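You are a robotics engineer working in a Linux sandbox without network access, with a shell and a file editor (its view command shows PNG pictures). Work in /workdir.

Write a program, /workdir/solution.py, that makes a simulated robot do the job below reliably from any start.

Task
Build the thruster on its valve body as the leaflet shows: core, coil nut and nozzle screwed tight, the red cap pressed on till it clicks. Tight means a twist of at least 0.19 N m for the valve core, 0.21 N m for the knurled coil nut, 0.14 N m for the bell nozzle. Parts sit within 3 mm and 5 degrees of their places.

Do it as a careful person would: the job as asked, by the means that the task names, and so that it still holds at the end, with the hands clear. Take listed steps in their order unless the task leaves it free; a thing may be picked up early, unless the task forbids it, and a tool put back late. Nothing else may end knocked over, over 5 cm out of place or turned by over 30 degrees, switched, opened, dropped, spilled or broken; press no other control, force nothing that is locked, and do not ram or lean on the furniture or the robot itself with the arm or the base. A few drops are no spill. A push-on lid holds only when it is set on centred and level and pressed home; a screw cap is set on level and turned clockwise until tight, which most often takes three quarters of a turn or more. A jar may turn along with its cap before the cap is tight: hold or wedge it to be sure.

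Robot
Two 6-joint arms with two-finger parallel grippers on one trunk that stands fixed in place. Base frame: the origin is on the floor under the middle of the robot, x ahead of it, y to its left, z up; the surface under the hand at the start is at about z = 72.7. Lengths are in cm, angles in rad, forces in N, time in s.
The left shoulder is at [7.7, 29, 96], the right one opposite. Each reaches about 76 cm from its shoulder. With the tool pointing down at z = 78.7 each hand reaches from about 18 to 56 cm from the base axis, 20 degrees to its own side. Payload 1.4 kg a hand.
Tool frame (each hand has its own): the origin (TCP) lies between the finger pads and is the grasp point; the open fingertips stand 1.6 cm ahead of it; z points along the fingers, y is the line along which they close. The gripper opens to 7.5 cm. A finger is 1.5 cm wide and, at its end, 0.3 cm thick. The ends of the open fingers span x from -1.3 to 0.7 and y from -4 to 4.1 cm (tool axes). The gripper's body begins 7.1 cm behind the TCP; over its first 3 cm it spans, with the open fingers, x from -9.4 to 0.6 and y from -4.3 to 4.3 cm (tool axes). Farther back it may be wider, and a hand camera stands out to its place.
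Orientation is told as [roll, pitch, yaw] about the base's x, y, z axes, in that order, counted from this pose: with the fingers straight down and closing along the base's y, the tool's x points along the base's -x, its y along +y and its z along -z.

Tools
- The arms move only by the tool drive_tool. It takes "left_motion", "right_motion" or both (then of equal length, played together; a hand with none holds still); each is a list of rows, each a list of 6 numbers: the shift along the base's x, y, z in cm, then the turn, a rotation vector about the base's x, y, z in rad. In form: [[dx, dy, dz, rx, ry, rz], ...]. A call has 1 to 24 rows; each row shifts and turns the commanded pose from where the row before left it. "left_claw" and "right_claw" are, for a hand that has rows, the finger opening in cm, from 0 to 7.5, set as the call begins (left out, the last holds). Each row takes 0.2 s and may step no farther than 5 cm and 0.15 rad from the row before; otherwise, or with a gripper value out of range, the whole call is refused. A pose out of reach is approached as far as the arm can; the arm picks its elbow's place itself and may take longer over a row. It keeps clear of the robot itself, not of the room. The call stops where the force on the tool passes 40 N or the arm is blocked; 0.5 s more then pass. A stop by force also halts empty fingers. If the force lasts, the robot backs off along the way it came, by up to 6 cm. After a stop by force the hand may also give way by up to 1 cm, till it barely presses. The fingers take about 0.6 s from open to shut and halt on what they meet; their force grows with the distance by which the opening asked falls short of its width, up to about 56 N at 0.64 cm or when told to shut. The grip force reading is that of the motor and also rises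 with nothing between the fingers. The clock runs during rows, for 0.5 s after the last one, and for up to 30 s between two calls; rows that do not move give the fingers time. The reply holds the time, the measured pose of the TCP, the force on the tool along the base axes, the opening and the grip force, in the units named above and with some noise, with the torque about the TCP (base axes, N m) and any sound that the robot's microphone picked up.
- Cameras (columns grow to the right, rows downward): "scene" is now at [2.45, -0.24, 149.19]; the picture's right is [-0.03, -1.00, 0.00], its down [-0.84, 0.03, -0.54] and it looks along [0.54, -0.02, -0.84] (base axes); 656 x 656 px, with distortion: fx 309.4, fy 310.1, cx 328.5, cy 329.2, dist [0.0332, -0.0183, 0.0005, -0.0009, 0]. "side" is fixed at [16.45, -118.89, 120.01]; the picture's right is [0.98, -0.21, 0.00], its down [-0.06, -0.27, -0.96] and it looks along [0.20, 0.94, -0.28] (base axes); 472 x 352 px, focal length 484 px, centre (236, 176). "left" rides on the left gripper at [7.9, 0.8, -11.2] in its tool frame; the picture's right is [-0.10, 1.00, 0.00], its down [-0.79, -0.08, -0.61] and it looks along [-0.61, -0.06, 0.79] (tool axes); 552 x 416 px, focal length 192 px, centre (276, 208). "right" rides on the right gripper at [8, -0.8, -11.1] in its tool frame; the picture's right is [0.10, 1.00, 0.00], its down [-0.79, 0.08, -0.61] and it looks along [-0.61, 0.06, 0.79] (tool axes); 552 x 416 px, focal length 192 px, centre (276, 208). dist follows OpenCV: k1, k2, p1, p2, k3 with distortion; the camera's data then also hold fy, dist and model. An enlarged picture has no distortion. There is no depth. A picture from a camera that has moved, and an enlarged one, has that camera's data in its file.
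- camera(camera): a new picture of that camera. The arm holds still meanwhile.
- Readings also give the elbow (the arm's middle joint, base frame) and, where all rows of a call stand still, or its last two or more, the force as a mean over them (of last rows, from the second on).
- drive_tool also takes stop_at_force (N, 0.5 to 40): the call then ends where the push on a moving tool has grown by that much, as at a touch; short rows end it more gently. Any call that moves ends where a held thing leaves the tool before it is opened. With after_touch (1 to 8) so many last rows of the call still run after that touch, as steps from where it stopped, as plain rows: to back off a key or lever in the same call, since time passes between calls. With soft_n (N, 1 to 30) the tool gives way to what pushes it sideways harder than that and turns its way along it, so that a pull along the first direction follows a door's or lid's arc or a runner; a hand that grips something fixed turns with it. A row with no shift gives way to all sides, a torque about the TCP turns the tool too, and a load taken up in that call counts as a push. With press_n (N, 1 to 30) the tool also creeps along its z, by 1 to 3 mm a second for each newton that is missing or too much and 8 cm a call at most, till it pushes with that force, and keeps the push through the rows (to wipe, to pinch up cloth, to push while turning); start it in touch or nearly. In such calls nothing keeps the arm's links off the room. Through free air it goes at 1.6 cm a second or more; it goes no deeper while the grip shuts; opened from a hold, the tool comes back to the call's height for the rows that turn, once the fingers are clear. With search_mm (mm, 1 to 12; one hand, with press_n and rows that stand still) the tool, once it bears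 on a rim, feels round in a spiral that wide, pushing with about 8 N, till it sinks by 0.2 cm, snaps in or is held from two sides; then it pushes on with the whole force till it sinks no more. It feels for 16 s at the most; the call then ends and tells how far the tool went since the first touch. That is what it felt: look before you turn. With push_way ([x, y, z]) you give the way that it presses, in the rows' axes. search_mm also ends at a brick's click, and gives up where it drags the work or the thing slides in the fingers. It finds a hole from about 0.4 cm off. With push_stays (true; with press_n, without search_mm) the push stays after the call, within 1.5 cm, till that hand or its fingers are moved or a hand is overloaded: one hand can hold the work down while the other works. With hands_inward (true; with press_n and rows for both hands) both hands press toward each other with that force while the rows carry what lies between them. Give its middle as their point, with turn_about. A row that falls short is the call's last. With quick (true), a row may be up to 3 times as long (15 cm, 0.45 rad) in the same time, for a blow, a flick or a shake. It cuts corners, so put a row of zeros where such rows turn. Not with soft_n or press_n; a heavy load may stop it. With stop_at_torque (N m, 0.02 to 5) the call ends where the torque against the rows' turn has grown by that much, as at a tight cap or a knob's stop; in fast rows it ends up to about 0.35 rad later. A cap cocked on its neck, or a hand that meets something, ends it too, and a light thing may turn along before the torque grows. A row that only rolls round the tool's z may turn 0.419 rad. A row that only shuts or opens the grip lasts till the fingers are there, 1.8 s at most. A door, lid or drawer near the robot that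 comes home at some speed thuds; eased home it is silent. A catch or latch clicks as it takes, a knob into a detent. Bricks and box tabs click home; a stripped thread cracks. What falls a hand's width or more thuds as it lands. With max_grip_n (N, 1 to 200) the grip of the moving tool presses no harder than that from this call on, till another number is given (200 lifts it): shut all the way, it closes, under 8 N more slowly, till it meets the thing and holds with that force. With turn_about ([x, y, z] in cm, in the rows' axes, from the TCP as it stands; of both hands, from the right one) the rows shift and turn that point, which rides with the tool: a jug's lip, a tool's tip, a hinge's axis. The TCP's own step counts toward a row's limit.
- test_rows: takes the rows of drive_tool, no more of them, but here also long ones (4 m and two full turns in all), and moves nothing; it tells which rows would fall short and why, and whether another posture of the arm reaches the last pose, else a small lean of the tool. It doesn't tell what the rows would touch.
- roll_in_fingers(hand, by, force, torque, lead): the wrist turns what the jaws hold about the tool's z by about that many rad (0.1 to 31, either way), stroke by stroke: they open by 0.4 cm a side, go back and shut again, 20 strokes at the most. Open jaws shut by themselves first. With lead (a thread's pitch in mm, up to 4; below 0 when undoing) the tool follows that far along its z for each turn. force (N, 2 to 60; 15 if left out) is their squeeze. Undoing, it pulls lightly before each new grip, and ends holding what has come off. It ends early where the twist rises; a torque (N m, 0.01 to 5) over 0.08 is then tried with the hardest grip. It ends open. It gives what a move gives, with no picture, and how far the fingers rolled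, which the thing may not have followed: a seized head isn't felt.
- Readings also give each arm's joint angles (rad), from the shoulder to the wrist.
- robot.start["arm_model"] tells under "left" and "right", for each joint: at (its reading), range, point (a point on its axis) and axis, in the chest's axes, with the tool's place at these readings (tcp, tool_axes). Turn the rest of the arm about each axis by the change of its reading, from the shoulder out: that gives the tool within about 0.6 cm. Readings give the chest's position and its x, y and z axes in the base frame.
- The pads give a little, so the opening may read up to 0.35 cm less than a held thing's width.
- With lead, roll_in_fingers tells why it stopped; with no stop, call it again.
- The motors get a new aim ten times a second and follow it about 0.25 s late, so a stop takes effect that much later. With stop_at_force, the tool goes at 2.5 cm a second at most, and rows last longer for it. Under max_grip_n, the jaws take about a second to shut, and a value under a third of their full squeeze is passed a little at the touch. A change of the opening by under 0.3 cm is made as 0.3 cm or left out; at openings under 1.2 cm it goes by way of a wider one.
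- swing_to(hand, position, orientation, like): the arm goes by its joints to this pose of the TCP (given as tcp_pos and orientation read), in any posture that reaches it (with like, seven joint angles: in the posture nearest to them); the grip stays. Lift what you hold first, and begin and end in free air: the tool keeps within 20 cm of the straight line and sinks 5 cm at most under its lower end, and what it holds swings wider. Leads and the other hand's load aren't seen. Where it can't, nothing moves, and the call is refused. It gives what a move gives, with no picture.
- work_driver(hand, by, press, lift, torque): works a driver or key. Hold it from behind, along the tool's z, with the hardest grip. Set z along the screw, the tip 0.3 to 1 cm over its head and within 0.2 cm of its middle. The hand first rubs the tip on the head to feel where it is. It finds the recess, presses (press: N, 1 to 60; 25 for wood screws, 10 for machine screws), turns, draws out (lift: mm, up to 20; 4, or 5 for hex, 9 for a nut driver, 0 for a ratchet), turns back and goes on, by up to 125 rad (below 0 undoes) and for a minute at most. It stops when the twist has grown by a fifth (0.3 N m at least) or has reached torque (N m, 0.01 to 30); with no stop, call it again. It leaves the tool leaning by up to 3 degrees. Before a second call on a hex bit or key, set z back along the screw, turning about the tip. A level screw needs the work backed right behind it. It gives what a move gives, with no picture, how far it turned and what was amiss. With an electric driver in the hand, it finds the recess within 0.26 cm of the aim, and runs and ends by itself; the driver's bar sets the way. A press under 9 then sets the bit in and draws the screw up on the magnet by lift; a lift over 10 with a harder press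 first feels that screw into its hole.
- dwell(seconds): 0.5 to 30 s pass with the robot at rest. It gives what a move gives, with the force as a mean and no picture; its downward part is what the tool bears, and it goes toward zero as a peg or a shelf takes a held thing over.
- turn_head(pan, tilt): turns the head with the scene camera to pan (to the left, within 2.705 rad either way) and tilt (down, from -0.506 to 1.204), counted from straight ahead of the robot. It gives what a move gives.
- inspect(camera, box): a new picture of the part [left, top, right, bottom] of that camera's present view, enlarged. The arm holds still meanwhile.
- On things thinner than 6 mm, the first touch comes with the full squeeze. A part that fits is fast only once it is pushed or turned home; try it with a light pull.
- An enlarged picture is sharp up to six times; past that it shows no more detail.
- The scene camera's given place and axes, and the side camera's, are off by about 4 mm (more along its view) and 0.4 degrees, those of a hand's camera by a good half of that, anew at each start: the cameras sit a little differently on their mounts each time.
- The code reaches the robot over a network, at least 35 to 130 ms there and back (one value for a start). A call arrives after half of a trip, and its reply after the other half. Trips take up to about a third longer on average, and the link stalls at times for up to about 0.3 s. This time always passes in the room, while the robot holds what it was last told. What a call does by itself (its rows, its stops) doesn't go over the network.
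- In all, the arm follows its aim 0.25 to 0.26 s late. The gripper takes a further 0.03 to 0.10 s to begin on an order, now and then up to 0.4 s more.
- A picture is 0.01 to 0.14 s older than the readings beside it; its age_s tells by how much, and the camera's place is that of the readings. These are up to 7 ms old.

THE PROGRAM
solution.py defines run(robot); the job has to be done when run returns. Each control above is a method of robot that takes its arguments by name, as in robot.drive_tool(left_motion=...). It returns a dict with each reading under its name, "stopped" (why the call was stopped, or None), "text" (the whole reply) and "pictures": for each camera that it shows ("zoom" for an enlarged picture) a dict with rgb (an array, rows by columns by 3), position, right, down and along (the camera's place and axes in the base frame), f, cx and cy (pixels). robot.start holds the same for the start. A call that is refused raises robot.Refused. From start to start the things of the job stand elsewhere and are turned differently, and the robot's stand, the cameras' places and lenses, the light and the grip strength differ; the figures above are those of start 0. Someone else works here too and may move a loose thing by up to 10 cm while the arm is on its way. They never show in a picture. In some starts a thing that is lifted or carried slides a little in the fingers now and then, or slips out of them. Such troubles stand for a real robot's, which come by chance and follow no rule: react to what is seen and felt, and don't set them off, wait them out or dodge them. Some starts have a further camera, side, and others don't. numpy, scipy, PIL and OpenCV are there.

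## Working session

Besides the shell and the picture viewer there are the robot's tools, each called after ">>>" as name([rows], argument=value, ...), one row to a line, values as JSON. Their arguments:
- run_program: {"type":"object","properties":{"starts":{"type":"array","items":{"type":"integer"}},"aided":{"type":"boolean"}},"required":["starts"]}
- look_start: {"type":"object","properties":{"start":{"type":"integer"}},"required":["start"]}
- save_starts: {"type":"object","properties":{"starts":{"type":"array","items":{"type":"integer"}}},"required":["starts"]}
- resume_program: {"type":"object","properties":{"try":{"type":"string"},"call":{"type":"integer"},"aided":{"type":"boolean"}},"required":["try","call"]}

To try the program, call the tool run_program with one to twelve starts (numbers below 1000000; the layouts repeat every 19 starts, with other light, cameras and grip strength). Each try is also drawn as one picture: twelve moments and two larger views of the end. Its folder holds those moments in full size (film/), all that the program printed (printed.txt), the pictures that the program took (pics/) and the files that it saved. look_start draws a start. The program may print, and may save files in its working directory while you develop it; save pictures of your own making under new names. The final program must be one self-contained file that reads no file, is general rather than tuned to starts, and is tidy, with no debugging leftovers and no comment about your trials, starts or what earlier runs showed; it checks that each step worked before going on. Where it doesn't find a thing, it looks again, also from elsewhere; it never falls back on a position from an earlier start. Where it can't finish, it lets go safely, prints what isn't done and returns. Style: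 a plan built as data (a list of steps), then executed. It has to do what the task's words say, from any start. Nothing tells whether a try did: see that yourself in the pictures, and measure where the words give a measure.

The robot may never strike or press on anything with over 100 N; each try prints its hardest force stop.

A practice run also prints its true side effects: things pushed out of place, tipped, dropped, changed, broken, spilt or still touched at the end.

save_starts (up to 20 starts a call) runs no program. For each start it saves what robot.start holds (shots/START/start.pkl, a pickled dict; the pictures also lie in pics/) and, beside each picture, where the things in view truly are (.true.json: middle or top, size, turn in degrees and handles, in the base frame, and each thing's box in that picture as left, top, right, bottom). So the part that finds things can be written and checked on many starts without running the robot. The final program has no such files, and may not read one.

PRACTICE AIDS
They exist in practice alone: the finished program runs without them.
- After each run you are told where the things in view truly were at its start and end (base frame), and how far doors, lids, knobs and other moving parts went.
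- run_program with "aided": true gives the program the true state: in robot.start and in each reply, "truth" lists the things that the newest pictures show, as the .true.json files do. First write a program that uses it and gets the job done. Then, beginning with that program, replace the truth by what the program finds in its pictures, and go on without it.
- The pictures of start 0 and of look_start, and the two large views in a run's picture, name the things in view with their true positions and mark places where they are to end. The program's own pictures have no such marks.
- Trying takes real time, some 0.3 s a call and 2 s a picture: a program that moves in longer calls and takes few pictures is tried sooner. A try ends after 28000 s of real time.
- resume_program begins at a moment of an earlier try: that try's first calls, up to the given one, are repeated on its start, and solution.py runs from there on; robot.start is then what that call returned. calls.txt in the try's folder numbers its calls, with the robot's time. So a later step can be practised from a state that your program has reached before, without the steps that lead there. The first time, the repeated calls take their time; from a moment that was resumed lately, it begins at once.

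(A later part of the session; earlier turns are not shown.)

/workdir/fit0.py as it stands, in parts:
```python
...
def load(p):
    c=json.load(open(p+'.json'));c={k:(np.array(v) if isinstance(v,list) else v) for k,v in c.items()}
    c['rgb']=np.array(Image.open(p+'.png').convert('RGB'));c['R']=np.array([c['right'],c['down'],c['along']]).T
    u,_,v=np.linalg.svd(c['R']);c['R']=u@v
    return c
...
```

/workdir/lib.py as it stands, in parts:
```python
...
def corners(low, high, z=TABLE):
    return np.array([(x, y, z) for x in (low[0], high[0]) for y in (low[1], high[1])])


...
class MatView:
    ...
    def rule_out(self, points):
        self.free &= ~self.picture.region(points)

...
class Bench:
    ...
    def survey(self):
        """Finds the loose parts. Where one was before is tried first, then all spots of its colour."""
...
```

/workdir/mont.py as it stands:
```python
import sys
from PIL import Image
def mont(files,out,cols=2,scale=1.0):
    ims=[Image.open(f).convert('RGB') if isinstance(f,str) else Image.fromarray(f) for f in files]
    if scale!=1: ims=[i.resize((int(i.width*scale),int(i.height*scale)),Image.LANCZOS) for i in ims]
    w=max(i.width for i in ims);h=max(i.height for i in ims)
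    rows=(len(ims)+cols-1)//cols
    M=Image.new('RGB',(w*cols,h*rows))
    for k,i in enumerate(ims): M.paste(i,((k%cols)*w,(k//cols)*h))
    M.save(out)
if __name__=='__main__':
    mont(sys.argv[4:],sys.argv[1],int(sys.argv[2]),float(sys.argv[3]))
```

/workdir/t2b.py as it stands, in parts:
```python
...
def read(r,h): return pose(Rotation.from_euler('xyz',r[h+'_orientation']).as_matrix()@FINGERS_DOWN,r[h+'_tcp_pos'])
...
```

```bash
cd /workdir; cat src/p3_arm.py; cat src/p4_bench.py
```

```text
# ------------------------------------------------------------------ arms

GEAR_PLAY = np.array([3.1, 1.8, 0.3, 2.0, 3.2, 3.2]) * 1e-3
FRICTION_LAG = np.array([10.0, 29.0, 18.0, 28.0, 25.0, 19.0]) * 1e-3
LAG_NOISE = np.array([1.8, 2.5, 3.0, 3.0, 2.5, 2.2]) * 1e-3
STIFFNESS = np.array([80.0, 80.0, 80.0, 10.0, 10.0, 10.0]) * 100
ERROR_SIZES = np.r_[np.array([1.2, 1.0, 1.2, 3.0, 3.0, 3.0]) * DEG, [0.7] * 3, [0.25] * 3, [0.3 * DEG] * 3]
ROW_LIMIT = np.array([4.8, 0.145])
OPEN = 7.5


def stride(a, b):
    step = twist(a, b)
    return np.array([np.linalg.norm(step[:3]), np.linalg.norm(step[3:])])


class Arm:
    """One arm. It makes up for the friction and the play of its joints, and for the errors of its
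    readings, which it learns from pictures of the valve body."""

    def __init__(self, robot, side):
        self.robot, self.side, self.sign = robot, side, 1 if side == "left" else -1
        self.base = np.array([6.0, 30.0 * self.sign, 96.0])
        self.errors, self.sightings = np.zeros(15), []
        self.command = self.read_pose(robot.start)
        self.eye = Camera(robot, side)
        self.lens = inverse(self.command) @ self.eye.whole.pose
        self.links = backward(shifted(self.command, -self.base))
        self.lag = FRICTION_LAG.copy()
        self.doubt = np.array([np.diag([0.012, 0.2 * lag]) ** 2 for lag in FRICTION_LAG])
        self.claw, self.gap, self.stopped = OPEN, OPEN, None

    def read_pose(self, reply):
        axes = Rotation.from_euler("xyz", reply[self.side + "_orientation"]).as_matrix() @ FINGERS_DOWN
        return pose(axes, reply[self.side + "_tcp_pos"])

    @property
    def joints(self):
        return self.links + self.errors[:6]

    @property
    def tool(self):
        return self.tool_at(self.joints)

    @property
    def camera(self):
        return self.camera_at(self.links, self.errors)

    @property
    def aim(self):
        return backward(shifted(self.command, -self.base)) + self.errors[:6]

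    def tool_at(self, joints):
        return shifted(forward(joints), self.base + self.errors[6:9])

    def joints_for(self, poses):
        poses = np.array(poses)
        poses[..., :3, 3] -= self.base + self.errors[6:9]
        return backward(poses)

    def room(self, joints):
        """How far the joints are from their nearest limit."""
        read = joints - self.errors[:6]
        return np.minimum(read - JOINT_LOW, JOINT_HIGH - read).min(-1)

    def camera_at(self, links, errors):
        tool = shifted(forward(links + errors[:6]), self.base + errors[6:9])
        return tool @ self.lens @ pose(rot(errors[12:]), errors[9:12])

    def learn(self, place, seen):
        """Takes in that a thing at a known place was seen at this pose in the camera's frame."""
        def misfit(scaled):
            rows = [scaled]
            for links, known, there in self.sightings:
                off = twist(there, inverse(self.camera_at(links, scaled * ERROR_SIZES)) @ known)
                rows.append(off / (0.08, 0.08, 0.12, 0.3 * DEG, 0.3 * DEG, 0.3 * DEG))
            return np.concatenate(rows)

        self.sightings.append((self.links, place, seen))
        self.errors = least_squares(misfit, self.errors / ERROR_SIZES, loss="soft_l1", f_scale=3.0).x * ERROR_SIZES

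    def look(self, points, rim):
        """An enlarged picture of these points and of rim cm round them."""
        return self.eye.picture(points, rim, self.camera)

    # -------------------------------------------------------------- motion

    def drive(self, aims, **options):
        """Sends the aims for the joints, one or more rows for each, and reads where the arm has got to."""
        rows, last = [], self.command
        for aim in np.clip(np.array(aims) - self.errors[:6], JOINT_LOW + 0.005, JOINT_HIGH - 0.005):
            target = shifted(forward(aim), self.base)
            count = int((stride(last, target) / ROW_LIMIT).max()) + 1
            rows += [twist(last, target) / count] * count
            last = target
        for first in range(0, len(rows), 24):
            chunk = rows[first:first + 24]
            reply = self.robot.drive_tool(**{self.side + "_motion": [row.tolist() for row in chunk],
                                             self.side + "_claw": self.claw}, **options)
            for row in chunk:
                self.command = pose(rot(row[3:]) @ self.command[:3, :3], self.command[:3, 3] + row[:3])
            self.take(reply)
            if self.stopped:
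                self.command = self.read_pose(reply)
                self.doubt[:, 0, 0] += 0.02 ** 2
                break

    def take(self, reply):
        read = backward(shifted(self.read_pose(reply), -self.base))
        self.links = np.clip(self.links, read - GEAR_PLAY, read + GEAR_PLAY)
        self.gap, self.stopped, self.reply = reply[self.side + "_finger_gap"], reply["stopped"], reply

    def follow(self, path, push=None, free=True, **options):
        """Goes through a path of joint angles. The aim leads each joint by its friction lag, and by
        what it takes to push with a force and a torque (N, N cm) about the TCP."""
        aims, here = [], self.joints
        way = np.clip((self.aim - here) / self.lag, -0.6, 0.6) * free
        run = np.zeros(6)
        for joints in path:
            moves = np.abs(joints - here) > 0.0015
            way = np.where(moves, np.sign(joints - here), way)
            run = np.where(run * way > 0, run, 0) + moves * (joints - here)
            here = np.where(moves, joints, here)
            aims.append(joints + way * self.lag + (0 if push is None else jacobian(joints).T @ push / STIFFNESS))
        start = self.joints
        self.drive(aims, **options)
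        self.doubt += np.diag([0.008, 0.003]) ** 2 * np.minimum(np.abs(self.joints - start).max() + 0.02, 1.0)
        if free and push is None and not self.stopped:
            self.note_lag(np.where(np.abs(run) > 0.015, way, 0.0))

    def note_lag(self, way):
        """After a free move: corrects the lag and the belief about the command, for each joint that ran."""
        aim = self.aim
        for index in np.flatnonzero(way):
            slope = np.array([1.0, way[index]])
            surprise = aim[index] - self.joints[index] - way[index] * self.lag[index]
            gain = self.doubt[index] @ slope / (slope @ self.doubt[index] @ slope + LAG_NOISE[index] ** 2)
            self.doubt[index] -= np.outer(gain, slope @ self.doubt[index])
            aim[index] -= gain[0] * surprise
            self.lag[index] += gain[1] * surprise
        self.lag = np.clip(self.lag, 0.5 * FRICTION_LAG, 1.7 * FRICTION_LAG)
        self.command = shifted(forward(aim - self.errors[:6]), self.base)

    def paced(self, path, speed):
        """Times a finely divided path: up to speed cm a row, with a soft start and a slow end."""
        path = np.vstack([self.joints, path])
        poses = [forward(joints) for joints in path]
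        steps = [max((stride(a, b) * (1, 30)).max(), 25 * np.abs(change).max())
                 for a, b, change in zip(poses, poses[1:], np.diff(path, axis=0))]
        along = np.r_[0, np.cumsum(steps)]
        marks = [0.0]
        while marks[-1] < along[-1]:
            left = along[-1] - marks[-1]
            marks.append(marks[-1] + min(speed, 1.2 + marks[-1], 0.25 + 0.45 * left))
        marks = np.array(marks[1:] or [0.0]) * along[-1] / max(marks[-1], 1e-9)
        return np.array([np.interp(marks, along, column) for column in path.T]).T

    def line(self, start, end):
        count = int((stride(start, end) / (0.7, 0.03)).max()) + 1
        return self.joints_for([between(start, end, (index + 1) / count) for index in range(count)])

    def go_straight(self, target, speed=2.0, **options):
        self.follow(self.paced(self.line(self.tool, target), speed), **options)

    def settle(self, target, point, within=(0.05, 0.05, 0.15), tries=4):
        """Brings a point of the tool to its place by small steps. A joint that starts to move jumps
        a little, so only those joints are used whose step is worth that."""
        weight = 1 / np.r_[within, 1.0 * DEG, 1.0 * DEG, 8 * DEG]
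        at = pose(np.eye(3), point)
        for _ in range(tries):
            here = self.tool @ at
            off = weight * twist(here, target @ at)
            slopes = weight[:, None] * np.array([twist(here, self.tool_at(self.joints + step) @ at)
                                                 for step in 1e-4 * np.eye(6)]).T / 1e-4
            best, least = None, 0.85 * off @ off - 0.8
            for used in itertools.product((False, True), repeat=6):
                part = slopes * used
                step = np.linalg.solve(part.T @ part + 400 * np.eye(6), part.T @ off)
                cost = np.sum((part @ step - off) ** 2) + np.sum((part * LAG_NOISE) ** 2)
                if cost < least:
                    best, least = step, cost
            if best is None:
                return
            self.follow([self.joints + best] * 2)

    def grip(self, opening, force=200):
        self.claw = opening
        self.drive([self.aim], max_grip_n=force)


# ------------------------------------------------------------------ the parts

TABLE = 72.7


@dataclass(frozen=True, eq=False)
class Part:
    """A part of the thruster. seat is the height of its foot over the table once it is mounted.
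    It is held at the height hold, with the tool's z at an angle within leans to its axis.
    rests are the tilts at which it can lie on the table, the likeliest first."""
    name: str
    shape: Shape
    colour: str
    rests: tuple
    seat: float
    hold: float
    leans: tuple
    squeeze: float

    @property
    def profile(self):
        return self.shape.solids[0][2]

    @property
    def height(self):
        return self.profile[-1, 1]

    @property
    def radius(self):
        return self.profile[:, 0].max()

    @property
    def width(self):
        """Its width where it is held."""
        return 2 * np.interp(self.hold, self.profile[:, 1], self.profile[:, 0])

    def middle(self, where):
        return apply(where, self.hold * Z)

    def resting(self, place, tilt, azimuth=0.0):
        """Its pose on the table with the held spot over a place."""
        axes = rot(azimuth * Z) @ rot(tilt * DEG * Y)
        lowest = (self.profile[:, 1] * axes[2, 2] - self.profile[:, 0] * abs(axes[2, 0])).min()
        return pose(axes, np.r_[place[:2] - self.hold * axes[:2, 2], TABLE - lowest])

    def balls(self, where):
        """Balls (x, y, z, radius) that about fill it."""
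        heights = np.linspace(min(self.radius, self.height / 2), self.height - min(0.8, self.height / 2),
                              int(self.height / 2) + 1)
        radii = [self.profile[np.abs(self.profile[:, 1] - z) < 1.7, 0].max() + 0.2 for z in heights]
        return np.c_[apply(where, heights[:, None] * Z), radii]


FILTER = Part("filter", FILTER_SHAPE, "brown", (0, 90), 3.3, 2.05, (20, 55), 20)
CORE = Part("valve core", CORE_SHAPE, "steel", (90, 106, 0), 3.3, 1.6, (30, 68), 200)
COIL = Part("coil", COIL_SHAPE, "blue", (0, 90), 6.6, 1.4, (20, 60), 25)
SHIELD = Part("shield", SHIELD_SHAPE, "yellow", (0, 180, 90), 7.9, 1.0, (20, 60), 20)
NUT = Part("coil nut", NUT_SHAPE, "black", (0, 90), 9.8, 0.8, (20, 60), 25)
NOZZLE = Part("nozzle", NOZZLE_SHAPE, "steel", (80, 0, 180), 11.3, 0.95, (85, 95), 30)
CAP = Part("cap", CAP_SHAPE, "red", (0, 180, 90), 15.7, 0.9, (20, 60), 15)
PARTS = (CAP, COIL, SHIELD, FILTER, NUT, CORE, NOZZLE)


# ------------------------------------------------------------------ the bench

WORK_AREAS = (((18, 2), (72, 64)), ((18, -50), (72, 12)))


def on_table(x, y, yaw=0.0):
    return pose(rot(yaw * Z), (x, y, TABLE))


def corners(low, high, z=TABLE):
    return np.array([(x, y, z) for x in (low[0], high[0]) for y in (low[1], high[1])])


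def tilt_of(where):
    return np.arccos(np.clip(where[2, 2], -1, 1))


class MatView:
    """A picture of the mat from the head, with its pixels sorted by colour."""

    def __init__(self, picture):
        self.picture = picture
        self.scale = 0.8 * picture.focal / (picture.pose[2, 3] - TABLE)
        mat = np.median(picture.soft[picture.region(corners((26, -30), (50, 30)))], axis=0)
        red, green, blue = np.moveaxis((picture.soft + 8) / (mat + 8) * (0.8, 1.0, 1.2), 2, 0)
        light = (red + green + blue) / 3
        self.mat = cv2.morphologyEx(((np.abs(np.log(blue / red / 1.5)) < 0.2) & (light > 0.5)).astype(np.uint8),
                                    cv2.MORPH_OPEN, np.ones((15, 15)))
        self.free = cv2.blur(self.mat.astype(np.float32), (int(9 * self.scale),) * 2) > 0.15
        self.rule_out(corners((10, -120), (100, -49)))
        self.tints = {"red": (red > 1.45 * green) & (red > 1.4 * blue),
                      "blue": (blue > 1.45 * green) & (blue > 1.7 * red),
                      "yellow": (green > 1.15 * blue) & (red < 1.6 * green) & (red > 0.85 * green),
                      "brown": (red > 1.1 * green) & (red < 1.8 * green) & (red > 1.3 * blue)}
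        plain = ~np.any(list(self.tints.values()), axis=0)
        rough = cv2.morphologyEx(light.astype(np.float32), cv2.MORPH_GRADIENT, np.ones((5, 5))) > 0.25
        self.tints.update(black=plain & (light < 0.6), steel=plain & (rough | (light < 0.5)))

    def left_edge(self):
        return np.percentile(self.picture.at_height(np.argwhere(self.mat)[::20, ::-1], TABLE)[:, 1], 99.5)

    def rule_out(self, points):
        self.free &= ~self.picture.region(points)

    def spots(self, part):
        """Yields (share, place) wherever the part's colour gathers."""
        tinted = (self.tints[part.colour] & self.free).astype(np.float32)
        share = cv2.GaussianBlur(tinted, (0, 0), 0.6 * part.radius * self.scale)
        for row, column in np.argwhere((share >= cv2.dilate(share, np.ones((25, 25)))) & (share > 0.12)):
            yield share[row, column], self.picture.at_height((column, row), TABLE + 1.5)

    def check(self, part, poses, reach):
        """A match whose quality tells how well both the edges and the colour agree."""
        picture = self.picture
        match = picture.locate(part.shape, poses, Leeway(Z, reach, 0.2, 2 * DEG, 10 * DEG))
        hull = apply(match.pose, part.shape.hull())
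        pixels, region = picture.pixels(apply(inverse(picture.pose), hull)), picture.region(hull)
        if (pixels < 0).any() or (pixels > picture.size).any() or self.free[region].mean() < 0.6:
            return Match(match.pose, 0.0)
        return Match(match.pose, match.quality * min(self.tints[part.colour][region].mean() / 0.25, 1.0))


class Bench:
    """What is known of the bench: the valve body with what is on it, the leaflet and the loose parts."""

    def __init__(self, robot):
        self.eye = Camera(robot, "scene")
        self.body = self.leaflet = self.left_edge = None
        self.mounted, self.loose = {}, {}

    @property
    def stack(self):
        shape = BODY
        for part, height in self.mounted.items():
            shape = shape.carrying(part.shape, height)
        return shape

    @property
    def top(self):
        return max([BOSS_TOP] + [height + part.height for part, height in self.mounted.items()])

    def find_fixtures(self):
        """Finds the valve body and the leaflet, first roughly and then closely."""
        wide = self.eye.picture(np.vstack([corners((30, -35), (80, 55)), (90, 10, 100)]), 0)
        found = []
        for shape, xs, ys, yaws, step in ((BODY, (36, 72), (-24, 25), (-6, 7), 6),
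                                          (LEAFLET, (50, 82), (-12, 43), (-24, 25), 6)):
            guesses = [on_table(x, y, yaw * DEG) for x in range(*xs, step) for y in range(*ys, step)
                       for yaw in range(*yaws, 4)]
            found.append(wide.locate(shape, guesses, Leeway(Z, step / 2, 0.2, 0.5 * DEG, 3 * DEG), tries=6))
        close = self.eye.picture(found[0].pose[:3, 3] + 2 * Z, 9)
        body = close.locate(BODY, [found[0].pose], Leeway(Z, 1.0, 0.1, 0.2 * DEG, 3 * DEG))
        if body.quality < 0.45 or found[1].quality < 0.3:
            raise Trouble("the valve body or the leaflet is not to be seen")
        self.body, self.leaflet = (on_table(*m.pose[:2, 3], heading(m.pose[:3, 0])) for m in (body, found[1]))
        self.qualities = body.quality, found[1].quality

    def survey(self):
        """Finds the loose parts. Where one was before is tried first, then all spots of its colour."""
        views = [MatView(self.eye.picture(corners(*area), 0)) for area in WORK_AREAS]
        self.left_edge = views[0].left_edge()
        block = np.vstack([corners((-2.6, -2.6), (4.5, 2.6), z) for z in (1.0, self.top)])
        for view in views:
            view.rule_out(apply(self.leaflet, LEAFLET_CORNERS * (1, 1.01, 1)))
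            view.rule_out(apply(self.body, block))
        before, self.loose, self.scores = self.loose, {}, {}
        for part in PARTS:
            if part in self.mounted:
                continue
            best = Match(None, 0.0)
            for view, poses, reach in self.guesses(part, views, before.get(part)):
                best = max(best, view.check(part, poses, reach), key=lambda m: m.quality)
                if best.quality > (0.55 if part.colour == "steel" else 0.7):
                    break
            self.scores[part] = best
            if best.quality > 0.4:
                self.loose[part] = best.pose
                for view in views:
                    view.rule_out(apply(best.pose, part.shape.hull()))

    @staticmethod
    def guesses(part, views, before):
        """Yields (view, poses, reach), the likelier ones first."""
        if before is not None:
            yield from ((view, [before], 0.6) for view in views)
        spots = sorted(((share, view, spot) for view in views for share, spot in view.spots(part)),
                       key=lambda entry: -entry[0])
        for tilt in part.rests:
            for _, view, spot in spots[:7]:
                yield view, [part.resting(spot, tilt, azimuth * DEG)
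                             for azimuth in (range(0, 360, 12) if tilt % 180 else [0])], 1.0 + part.height / 3
```

```bash
cd /workdir; cat t7.py t8.py dv.py e7.py; ls runs/011_start19 runs/011_start19/pics; ls start0/pics
```

```text
from dv import *
import glob
np.set_printoptions(suppress=True,precision=2,linewidth=200)
NAMES={'filter':'filter','valve core':'core','coil':'solenoid','shield':'shield','coil nut':'nut','nozzle':'bell','cap':'cap'}
ims=[]
for f in sorted(glob.glob('runs/*/survey.pkl')):
    if len(sys.argv)>1 and not any(f'start{a}/' in f for a in sys.argv[1:]): continue
    scene,shots,truth=pickle.load(open(f,'rb'));it=iter(shots)
    class R:
        start={'pictures':{'scene':scene}}
        def inspect(s,**k): return {'pictures':{'zoom':next(it)}}
    b=Bench(R());t=time.time()
    try:b.find_fixtures()
    except Trouble as e: print(f,e);continue
    t1=time.time();b.survey();t2=time.time()
    lf=[t for t in truth if 'leaflet' in t['name'] and t['centre'][1]>-30]
    print(f[5:16],'body',b.body[:2,3],round(heading(b.body[:3,0])/DEG,1),'leaf',apply(b.leaflet,[9,0,0])[:2]-lf[0]['centre'][:2] if lf else None,round(heading(b.leaflet[:3,0])/DEG-90-lf[0]['yaw'],1) if lf else None,np.array(b.qualities),round(b.left_edge),f'{t1-t:.1f}s {t2-t1:.1f}s')
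    s='   '
    for p in PARTS:
        m=b.scores[p];tr=[t for t in truth if NAMES[p.name] in t['name']]
        s+=f'{p.name[:4]} {m.quality:.2f} '
        if m.pose is not None and tr:
            e=apply(m.pose,[0,0,p.height/2])-tr[0]['centre'];s+=f'({e[0]:.1f},{e[1]:.1f},{e[2]:.1f}) '+(f't{tilt_of(m.pose)/DEG:.0f}/{tr[0]["tilt"]} ' if p in(CORE,NOZZLE) or tilt_of(m.pose)>.2 else '')
    print(s)
    for z in shots[2:4]:
        P=Picture(z);back=inverse(P.pose)
        ims.append(draw(P,[(BODY,back@b.body),(LEAFLET,back@b.leaflet)]+[(p.shape,back@w) for p,w in b.loose.items()]))
mont(ims[:6],'v/a.png',3,.8)
from dv import *
ims=[]
for st,k in ((20,2),(24,2),(27,3),(26,3)):
    scene,shots,truth=pickle.load(open(f'runs/011_start{st}/survey.pkl','rb'))
    P=Picture(shots[k]);ims.append(P.rgb);V=MatView(P)
    im=P.rgb//3;im[V.free]+=40;im[V.mat>0]=(0,100,100)
    for c,col in dict(steel=(200,200,200),black=(0,160,0),red=(255,0,0),blue=(0,0,255),yellow=(255,255,0),brown=(160,80,0)).items(): im[V.tints[c]&V.free]=col
    ims.append(im)
mont(ims[0::2]+ims[1::2],'v/a.png',4,.55)
from lib import *
import pickle, time, sys
from mont import mont
def draw(pic,items,s=1,crop=None):
    im=cv2.resize(pic.rgb,None,fx=s,fy=s,interpolation=cv2.INTER_CUBIC).copy()
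    allp=[]
    for k,(shape,where,*cov) in enumerate(items):
        _,px,_=pic.outline(shape,where,*cov);allp.append(px)
        col=[(255,0,255),(0,255,0),(255,128,0),(0,255,255)][k%4]
        for u,v in px*s: cv2.circle(im,(int((u-.5)*16),int((v-.5)*16)),14,col,-1,cv2.LINE_AA,4)
    if crop is not None:
        p=np.vstack(allp);lo=np.maximum((p.min(0)-crop)*s,0).astype(int);hi=((p.max(0)+crop)*s).astype(int)
        im=im[lo[1]:hi[1],lo[0]:hi[0]]
    return im
import pickle
def run(robot):
    arms=[Arm(robot,h) for h in ('left','right')]
    for a in arms:
        q=a.joints_for(pose(attitude(a.sign*.9,.2),[22,a.sign*50,100]));a.follow(a.paced(np.linspace(a.joints,q,20)[1:],4))
    shots=[]
    class R:
        start=robot.start
        def inspect(s,**k):
            r=robot.inspect(**k);shots.append(r['pictures']['zoom']);s.truth=r.get('truth');return r
    r=R();b=Bench(r)
    try:
        b.find_fixtures()
    except Trouble as e: print(e)
    for area in WORK_AREAS: b.eye.picture(corners(*area),0)
    t=robot.camera(camera='scene')
    pickle.dump((robot.start['pictures']['scene'],shots,t['truth']),open('survey.pkl','wb'))
runs/011_start19:
calls.txt
film
film.png
pics
printed.txt
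solution.py
survey.pkl

runs/011_start19/pics:
000_left.json
000_left.png
000_right.json
000_right.png
000_scene.json
000_scene.png
000_side.json
000_side.png
004_zoom.json
004_zoom.png
005_zoom.json
005_zoom.png
006_zoom.json
006_zoom.png
007_zoom.json
007_zoom.png
008_scene.json
008_scene.png
000_left.json
000_left.png
000_right.json
000_right.png
000_scene.json
000_scene.png
000_side.json
000_side.png
```

View /workdir/start0/pics/000_scene.png

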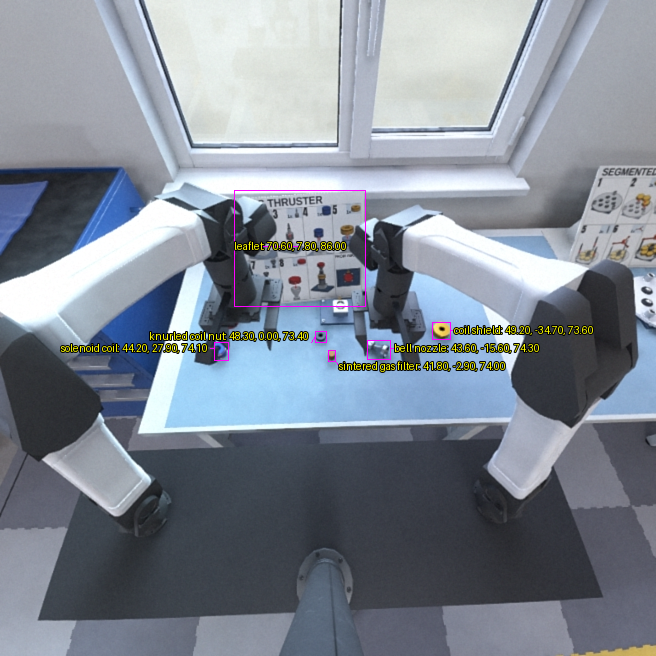

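```bash
cd /workdir; export OMP_NUM_THREADS=1 OPENBLAS_NUM_THREADS=1
python - <<'E'
import re
s=open('src/p4_bench.py').read()
old=s[s.index("        self.mat = cv2.morphologyEx"):s.index("        self.rule_out(corners((10, -120)")]
new='''        even = cv2.morphologyEx(((np.abs(np.log(blue / red / 1.5)) < 0.2) & (light > 0.5)).astype(np.uint8),
                                cv2.MORPH_OPEN, np.ones((15, 15)))
        _, labels, stats, _ = cv2.connectedComponentsWithStats(even)
        self.mat = labels == 1 + stats[1:, cv2.CC_STAT_AREA].argmax()
        self.free = cv2.fillConvexPoly(np.zeros_like(even), cv2.convexHull(cv2.findNonZero(np.uint8(self.mat))), 1)
        self.free = cv2.dilate(self.free, np.ones((int(4 * self.scale),) * 2)).astype(bool)
'''
s=s.replace(old,new)
old=s[s.index("        rough = cv2.morph"):s.index("    def left_edge")]
new='''        around = cv2.medianBlur(np.uint8(np.clip(100 * light, 1, 255)), int(4.5 * self.scale) * 2 + 1) / 100
        rough = cv2.morphologyEx(light.astype(np.float32), cv2.MORPH_GRADIENT, np.ones((5, 5))) > 0.25 * around
        self.tints.update(black=plain & (light < 0.62 * around), steel=plain & (rough | (light < 0.6 * around)))

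'''
s=s.replace(old,new)
open('src/p4_bench.py','w').write(s)
E
cat src/p* > lib.py; python t7.py; python t8.py
```

```text
011_start19 body [56.75 -6.09] 0.4 leaf None None [0.82 0.89] 38 1.4s 2.7s
   cap 0.79 (-0.6,-0.1,-0.1) coil 0.71 (-0.6,-0.2,-0.0) shie 0.79 (-0.0,-0.2,0.0) filt 0.82 (-0.3,-0.2,-0.0) coil 0.76 (-0.3,-0.1,-0.0) valv 0.54 (-0.1,-0.2,-0.0) t91/90 nozz 0.60 (-0.3,-0.1,0.1) t80/80 
011_start20 body [51.45 -6.  ] -0.1 leaf None None [0.71 0.8 ] 38 1.4s 2.6s
   cap 0.81 (-0.6,-0.1,-0.1) coil 0.84 (-0.8,-0.2,-0.0) shie 0.83 (-0.8,0.2,-0.0) filt 0.83 (-0.5,-0.0,-0.0) coil 0.77 (-0.7,0.3,-0.0) valv 0.51 (-0.6,0.0,0.0) t89/90 nozz 0.63 (-0.8,-0.4,0.0) t79/80 
011_start21 body [47.9   3.89] 0.2 leaf None None [0.82 0.85] 48 1.4s 2.9s
   cap 0.80 (0.8,-0.1,-0.0) coil 0.70 (0.8,-0.1,-0.0) shie 0.85 (0.9,-0.1,0.0) filt 0.84 (0.9,-0.1,-0.0) coil 0.85 (0.8,-0.1,-0.0) valv 0.45 (0.8,-0.1,0.0) t91/90 nozz 0.67 (0.7,-0.2,0.1) t80/80 
011_start22 body [57.66  8.88] -0.3 leaf None None [0.75 0.88] 53 1.3s 0.7s
   cap 0.85 (0.8,0.0,-0.0) coil 0.71 (0.7,0.0,0.0) shie 0.84 (0.5,-0.1,0.1) filt 0.81 (0.8,0.1,-0.0) coil 0.77 (0.7,-0.0,-0.0) valv 0.57 (0.3,-0.0,-0.0) t90/90 nozz 0.63 (0.5,-0.1,0.1) t80/80 
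011_start23 body [56.99  9.39] 1.1 leaf None None [0.56 0.78] 53 1.4s 3.3s
   cap 0.79 (-0.1,0.2,-0.1) coil 0.77 (-0.1,0.3,-0.0) shie 0.80 (0.2,0.6,-0.0) filt 0.82 (0.1,0.3,-0.0) coil 0.74 (0.0,0.8,-0.0) valv 0.49 (0.1,0.3,-0.0) t92/90 nozz 0.51 (-0.2,0.1,0.1) t79/80 
011_start24 body [52.24  3.89] 0.1 leaf None None [0.82 0.89] 48 1.4s 3.1s
   cap 0.79 (0.2,0.0,-0.1) coil 0.72 (0.2,-0.0,0.0) shie 0.73 (0.3,-0.2,0.0) filt 0.82 (0.1,-0.1,-0.0) coil 0.84 (0.2,-0.1,-0.0) valv 0.47 (0.2,-0.1,0.0) t90/90 nozz 0.40 (-0.1,0.1,0.1) t79/80 
011_start25 body [46.56 -6.44] 0.3 leaf None None [0.81 0.89] 37 1.2s 2.3s
   cap 0.76 (-0.8,-0.6,-0.1) coil 0.80 (-0.7,-0.4,-0.0) shie 0.85 (-0.4,-0.5,0.0) filt 0.76 (-0.7,-0.6,-0.0) coil 0.81 (-0.5,-0.4,-0.0) valv 0.53 (-0.4,-0.5,0.0) t90/90 nozz 0.66 (-0.6,-0.5,0.0) t79/80 
011_start26 body [52.11  3.75] -0.0 leaf None None [0.84 0.91] 48 1.2s 0.8s
   cap 0.85 (0.1,-0.1,-0.0) coil 0.73 (0.1,-0.2,0.0) shie 0.89 (-0.0,-0.2,0.1) filt 0.83 (0.1,-0.2,-0.0) coil 0.82 (0.2,-0.3,-0.0) valv 0.56 (0.0,-0.2,0.0) t89/90 nozz 0.67 (-0.1,-0.2,0.1) t81/81 
011_start27 body [52.16  8.36] -0.0 leaf None None [0.8  0.88] 52 1.3s 2.7s
   cap 0.85 (0.2,-0.6,-0.0) coil 0.69 (0.1,-0.7,-0.0) shie 0.89 (0.2,-0.7,0.0) filt 0.83 (0.2,-0.6,-0.0) coil 0.78 (0.2,-0.9,-0.0) valv 0.51 (0.1,-0.7,0.0) t91/90 nozz 0.63 (0.1,-0.6,0.1) t80/80 
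011_start28 body [56.37  9.42] -0.1 leaf None None [0.8 0.9] 53 1.4s 2.3s
   cap 0.83 (-0.6,0.3,-0.0) coil 0.74 (-0.5,0.4,-0.0) shie 0.84 (-0.8,0.5,0.0) filt 0.81 (-0.8,0.4,-0.0) coil 0.78 (-0.7,0.5,-0.0) valv 0.49 (-0.9,0.5,0.0) t90/90 nozz 0.65 (-0.6,0.3,0.1) t80/80 
```

View /workdir/v/a.png

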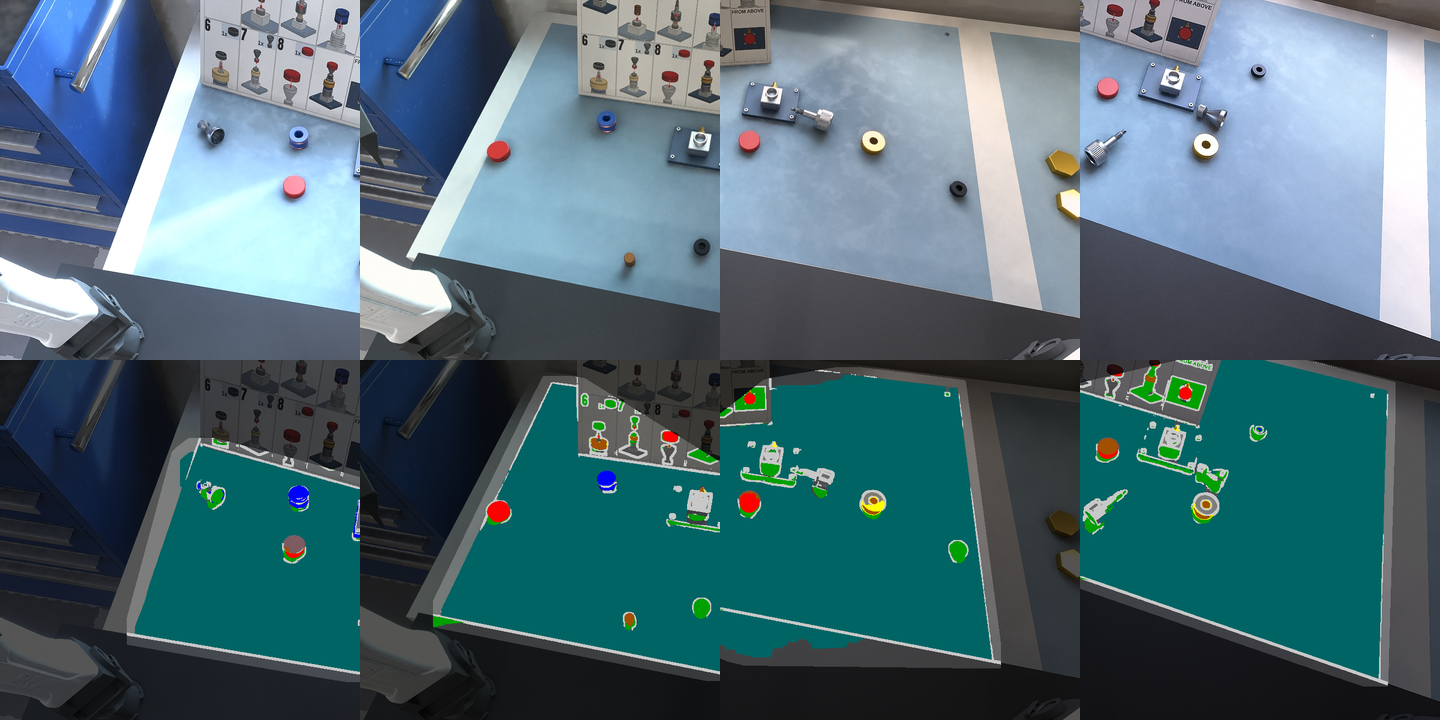

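```bash
cd /workdir; cat e5.py | head -60; echo; cat runs/009_start14/printed.txt | head -30; python - <<'E'
import pickle
for s in (19,20):
    scene,shots,truth=pickle.load(open(f'runs/011_start{s}/survey.pkl','rb'))
    for t in truth[:12]: print({k:v for k,v in t.items() if k in('name','centre','size','yaw','tilt')})
    break
E
```

```text
import pickle
def run(robot):
    arms={h:Arm(robot,h) for h in ('left','right')}
    B={2:(46.4,4.6),5:(50.9,4.4),13:(52,-2),14:(46.5,3.5)}
    f=[t for t in robot.start['truth'] if 'filter' in t['name']][0]['centre'][0]
    st={41.2:2,25.1:5,52.1:13,52.5:14}[f]
    body=pose(np.eye(3),[*B[st],72.7]);b=body[:3,3]
    np.set_printoptions(suppress=True,precision=2,linewidth=200)
    def joint_move(a,T,speed=4):
        q=a.joints_for(T);a.follow(a.paced(np.linspace(a.joints,q,20)[1:],speed))
        e=twist(a.tool,T);print(a.side,'move err',e[:3],e[3:]/DEG,'lag',a.lag*1e3,a.stopped,a.reply['time_s'])
    park=lambda a: pose(attitude(a.sign*.9,.2),[24,a.sign*50,100])
    for a in arms.values(): joint_move(a,park(a))
    log=[]
    for a in arms.values():
        az0=heading(b-a.base)
        for daz,lean,dist in ((0,.1,24),(-.7*a.sign,.5,21),(.6*a.sign,.6,21)):
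            R=attitude(az0+daz,lean);T=pose(R,b+[0,0,2]-R@(a.lens[:3,3]+dist*unit(a.lens[:3,2]+[.12,0,0.1])))
            joint_move(a,T)
            pic=a.look(b+[0,0,2],10)
            g=inverse(a.camera)@body
            m=pic.locate(BODY,[g]+[turned(g,s*4*DEG*ax,g[:3,3]) for s in(-1,1) for ax in np.eye(3)],pic.focal*.2,loose=(1.5,5*DEG))
            m=pic.fit(BODY,m.pose,loose=(1.5,5*DEG))
            e=twist(g,m.pose);print(' seen',round(m.quality,2),e[:3],e[3:]/DEG)
            a.learn(body,m.pose);print(' errors',a.errors[:6]/DEG,a.errors[6:12])
        # settle tests
        g=np.random.default_rng(0)
        for k in range(6):
            T=pose(attitude(az0+g.uniform(-.4,.4),.7),b+[0,0,g.uniform(9,16)])
            a.go_straight(shifted(T,[0,0,3]));a.go_straight(T)
            e=twist(a.tool,T);s=f'{k} first {e[:3]*10}'
            for i in range(4):
                t=a.reply['time_s'];a.settle(T,[0,0,1],tries=1)
                if a.reply['time_s']==t:break
                s+=f' -> {twist(a.tool,T)[:3]*10}'
            pic=a.look(b+[0,0,2],7);gg=inverse(a.camera)@body
            m=pic.locate(BODY,[gg],pic.focal*.05);m=pic.fit(BODY,m.pose)
            print(s,'| seen',round(m.quality,2),10*(apply(a.camera@m.pose,[0,0,4.5])-apply(body,[0,0,4.5])))
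        # press on the block's top
        a.claw=0.
        for daz,lean in ((0,.5),(.5,.75)):
            T=pose(attitude(az0+daz,lean),b+[0,0,4.55+1.2])
            a.go_straight(shifted(T,[0,0,4]));a.go_straight(shifted(T,[0,0,1.]))
            q=a.joints_for(T)
            for F in (0,2,4,8,12,16,22,30,12,4):
                a.follow([q,q,q,q],push=np.r_[0,0,-F,0,0,0.],free=False)
                e=twist(T,a.tool);r=a.reply
                print('push',F,r[a.side+'_ft_force'],r[a.side+'_torque'],'off',e[:3],e[3:]/DEG,'lag',(a.aim-a.joints)*1e3,a.stopped)
                log.append((a.side,F,a.joints,a.aim,{k:v for k,v in r.items() if k!='pictures'}))
            a.go_straight(shifted(T,[0,0,5]))
        a.claw=3.
        if a.side=='left':
            cam=np.array(robot.start['pictures']['scene']['position']);p=np.array([36,5,100.])
            y=unit(cam-p);z=unit(np.cross(y,[1,0,0.]));z*=-np.sign(z[1]);
            best=None
            for sy in(1,-1):
              for ang in np.arange(0,6.28,.1):
                zz=rot(ang*y)@z;T=pose(np.c_[np.cross(sy*y,zz),sy*y,zz],p);rm=a.room(a.joints_for(T))
                if best is None or rm>best[0]:best=(rm,T)
            print('side view',best[0]);joint_move(a,shifted(a.tool,[-5,0,10]));joint_move(a,best[1])

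left move err [-0.2  -0.   -0.27] [-0.26  0.66  0.24] lag [10.11 28.32 18.6  27.94 25.   18.9 ] None 3.2
right move err [ 0.04 -0.04 -0.13] [ 0.53 -0.17 -0.18] lag [10.3  27.99 17.93 28.07 23.81 19.02] None 6.6
left move err [0.42 0.3  0.18] [ 0.45 -0.47  0.19] lag [ 8.45 29.64 22.73 27.02 25.   19.37] None 10.9
 seen 0.81 [0.47 0.54 0.01] [-2.17  1.64 -3.46]
 errors [-0.9   0.37  0.04  1.52  1.13 -2.79] [ 0.37 -0.49  0.02 -0.01  0.06  0.05]
left move err [ 0.36 -0.05  0.5 ] [-0.41 -0.83 -0.06] lag [ 9.23 32.42 21.66 27.22 25.25 19.79] None 13.7
 seen 0.68 [ 0.05 -0.03  0.1 ] [ 0.17  0.04 -0.45]
 errors [-0.67  0.34  0.26  1.17  1.05 -3.15] [ 0.22 -0.52  0.09 -0.06  0.11  0.06]
left move err [-0.19 -0.29  0.04] [-0.97 -0.07 -0.18] lag [10.11 33.28 23.11 28.81 21.37 21.99] None 17.4
 seen 0.7 [-0.    0.04 -0.2 ] [0.13 0.03 0.05]
 errors [-0.65  0.06  0.18  1.54  1.04 -3.14] [ 0.29 -0.48 -0.12 -0.13  0.08  0.13]
0 first [-0.34 -1.12 -0.5 ] -> [ 0.22 -0.36  0.08] | seen 0.82 [ 1.1  -0.06  0.19]
1 first [ 1.34 -0.5   0.05] -> [ 0.48 -0.65  0.6 ] | seen 0.74 [-0.03 -0.76  0.57]
2 first [0.23 1.13 1.32] -> [-0.56  0.39  1.4 ] | seen 0.79 [ 0.13 -1.44  0.04]
3 first [-0.59 -0.89  0.12] -> [-0.96 -0.75 -0.06] -> [0.2  1.03 0.11] -> [ 0.08 -0.06  0.75] | seen 0.82 [ 0.35 -0.73  0.03]
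4 first [-1.46 -1.04  0.42] -> [-0.55  1.51  0.2 ] -> [-0.6   0.57  0.62] | seen 0.82 [ 1.64 -1.6   1.  ]
5 first [-0.63  0.17 -1.25] | seen 0.78 [0.21 0.01 0.11]
push 0 [-1.0, 0.8, 4.8] [0.03, -0.03, 0.06] off [-0.13  0.06 -0.04] [0.25 0.19 0.31] lag [ 11.66  31.42  21.13 -31.27 -25.36 -26.51] None
push 2 [-4.1, 2.1, -0.3] [0.03, -0.02, 0.05] off [-0.09  0.04 -0.  ] [0.21 0.13 0.31] lag [ 11.42  12.32 -15.76 -15.95 -25.2  -26.3 ] None
push 4 [0.0, 0.3, 3.4] [0.01, -0.02, 0.06] off [-0.15  0.08 -0.06] [0.27 0.22 0.28] lag [ 11.42  23.8   12.16  -0.64 -24.85 -25.77] None
push 8 [-3.1, 1.2, 5.2] [-0.02, -0.08, 0.07] off [-0.13  0.03 -0.06] [0.17 0.28 0.09] lag [ 11.04  45.41   5.79  29.36 -21.2  -23.5 ] None
push 12 [-0.1, 0.5, 9.8] [-0.05, -0.04, 0.04] off [-0.18  0.07 -0.15] [ 0.29  0.35 -0.02] lag [  1.13  67.17  41.66  59.99  -0.92 -21.36] None
push 16 [1.8, -0.9, 11.6] [-0.04, -0.12, -0.02] off [-0.33  0.17 -0.31] [ 0.41  0.54 -0.02] lag [ 1.13 59.55 49.44 93.21 -0.84 -0.23] None
push 22 [0.7, -0.4, 14.1] [-0.06, -0.13, -0.05] off [-0.46  0.25 -0.43] [ 0.53  0.72 -0.02] lag [  1.13  93.97  44.02 139.6   -0.73  -0.23] None
push 30 [0.5, 0.4, 20.1] [-0.05, -0.22, -0.03] off [-0.64  0.37 -0.66] [ 0.77  1.09 -0.02] lag [  1.13 137.2   68.68 199.76  -0.58  -0.23] None
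push 12 [-0.6, -0.4, 5.0] [0.0, -0.09, 0.0] off [-0.3   0.15 -0.25] [ 0.31  0.38 -0.02] lag [ 1.13 38.78 10.36 65.91 -0.92 -0.23] None
push 4 [-2.3, 0.8, 0.5] [0.0, -0.05, 0.01] off [-0.42  0.23 -0.28] [ 0.52  0.7  -0.02] lag [  1.13  23.46 -17.21  23.74  -1.07  -0.22] None
push 0 [-0.8, 0.2, 1.0] [0.01, 0.04, 0.05] off [-0.15 -0.11 -0.04] [ 0.14 -0.08 -0.19] lag [ 15.33  31.74  17.4  -24.74 -23.48 -21.06] None
push 2 [-1.6, 1.0, 0.0] [0.04, -0.04, 0.0] off [-0.69  0.23 -0.4 ] [ 0.99  1.5  -0.38] lag [ 14.45  11.77 -16.19  21.39 -23.8    0.39] None
push 4 [-1.7, 0.6, -1.0] [0.03, 0.03, -0.03] off [-0.64  0.28 -0.38] [ 0.97  1.47 -0.29] lag [ 12.9   23.19  -8.22 -10.34   9.7    0.39] None
{'name': 'sintered gas filter', 'centre': [41.8, -2.9, 74.0], 'size': [2.0, 2.0, 2.6], 'yaw': -90.0, 'tilt': 0}
{'name': 'solenoid coil', 'centre': [44.2, 27.9, 74.1], 'size': [4.0, 4.0, 2.8], 'yaw': -119.0, 'tilt': 0}
{'name': 'coil shield', 'centre': [49.2, -34.7, 73.6], 'size': [4.8, 4.8, 1.9], 'yaw': 83.0, 'tilt': 0}
{'name': 'valve core', 'centre': [56.0, -26.0, 74.8], 'size': [4.2, 4.2, 9.1], 'yaw': 23.0, 'tilt': 90}
{'name': 'knurled coil nut', 'centre': [48.3, 0.0, 73.4], 'size': [3.0, 3.0, 1.4], 'yaw': 86.0, 'tilt': 0}
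{'name': 'bell nozzle', 'centre': [43.6, -15.6, 74.3], 'size': [3.8, 3.8, 5.5], 'yaw': 139.0, 'tilt': 80}
{'name': 'nozzle dust cap', 'centre': [54.2, 26.4, 73.5], 'size': [4.6, 4.6, 1.6], 'yaw': 47.0, 'tilt': 0}
{'name': 'mirror segment', 'centre': [44.0, -67.0, 73.5], 'size': [5.0, 5.8, 1.6], 'yaw': -96.0, 'tilt': 0}
{'name': 'mirror segment', 'centre': [44.0, -76.0, 73.5], 'size': [5.0, 5.8, 1.6], 'yaw': -70.0, 'tilt': 0}
{'name': 'mirror segment', 'centre': [52.5, -67.0, 73.5], 'size': [5.0, 5.8, 1.6], 'yaw': -76.0, 'tilt': 0}
```

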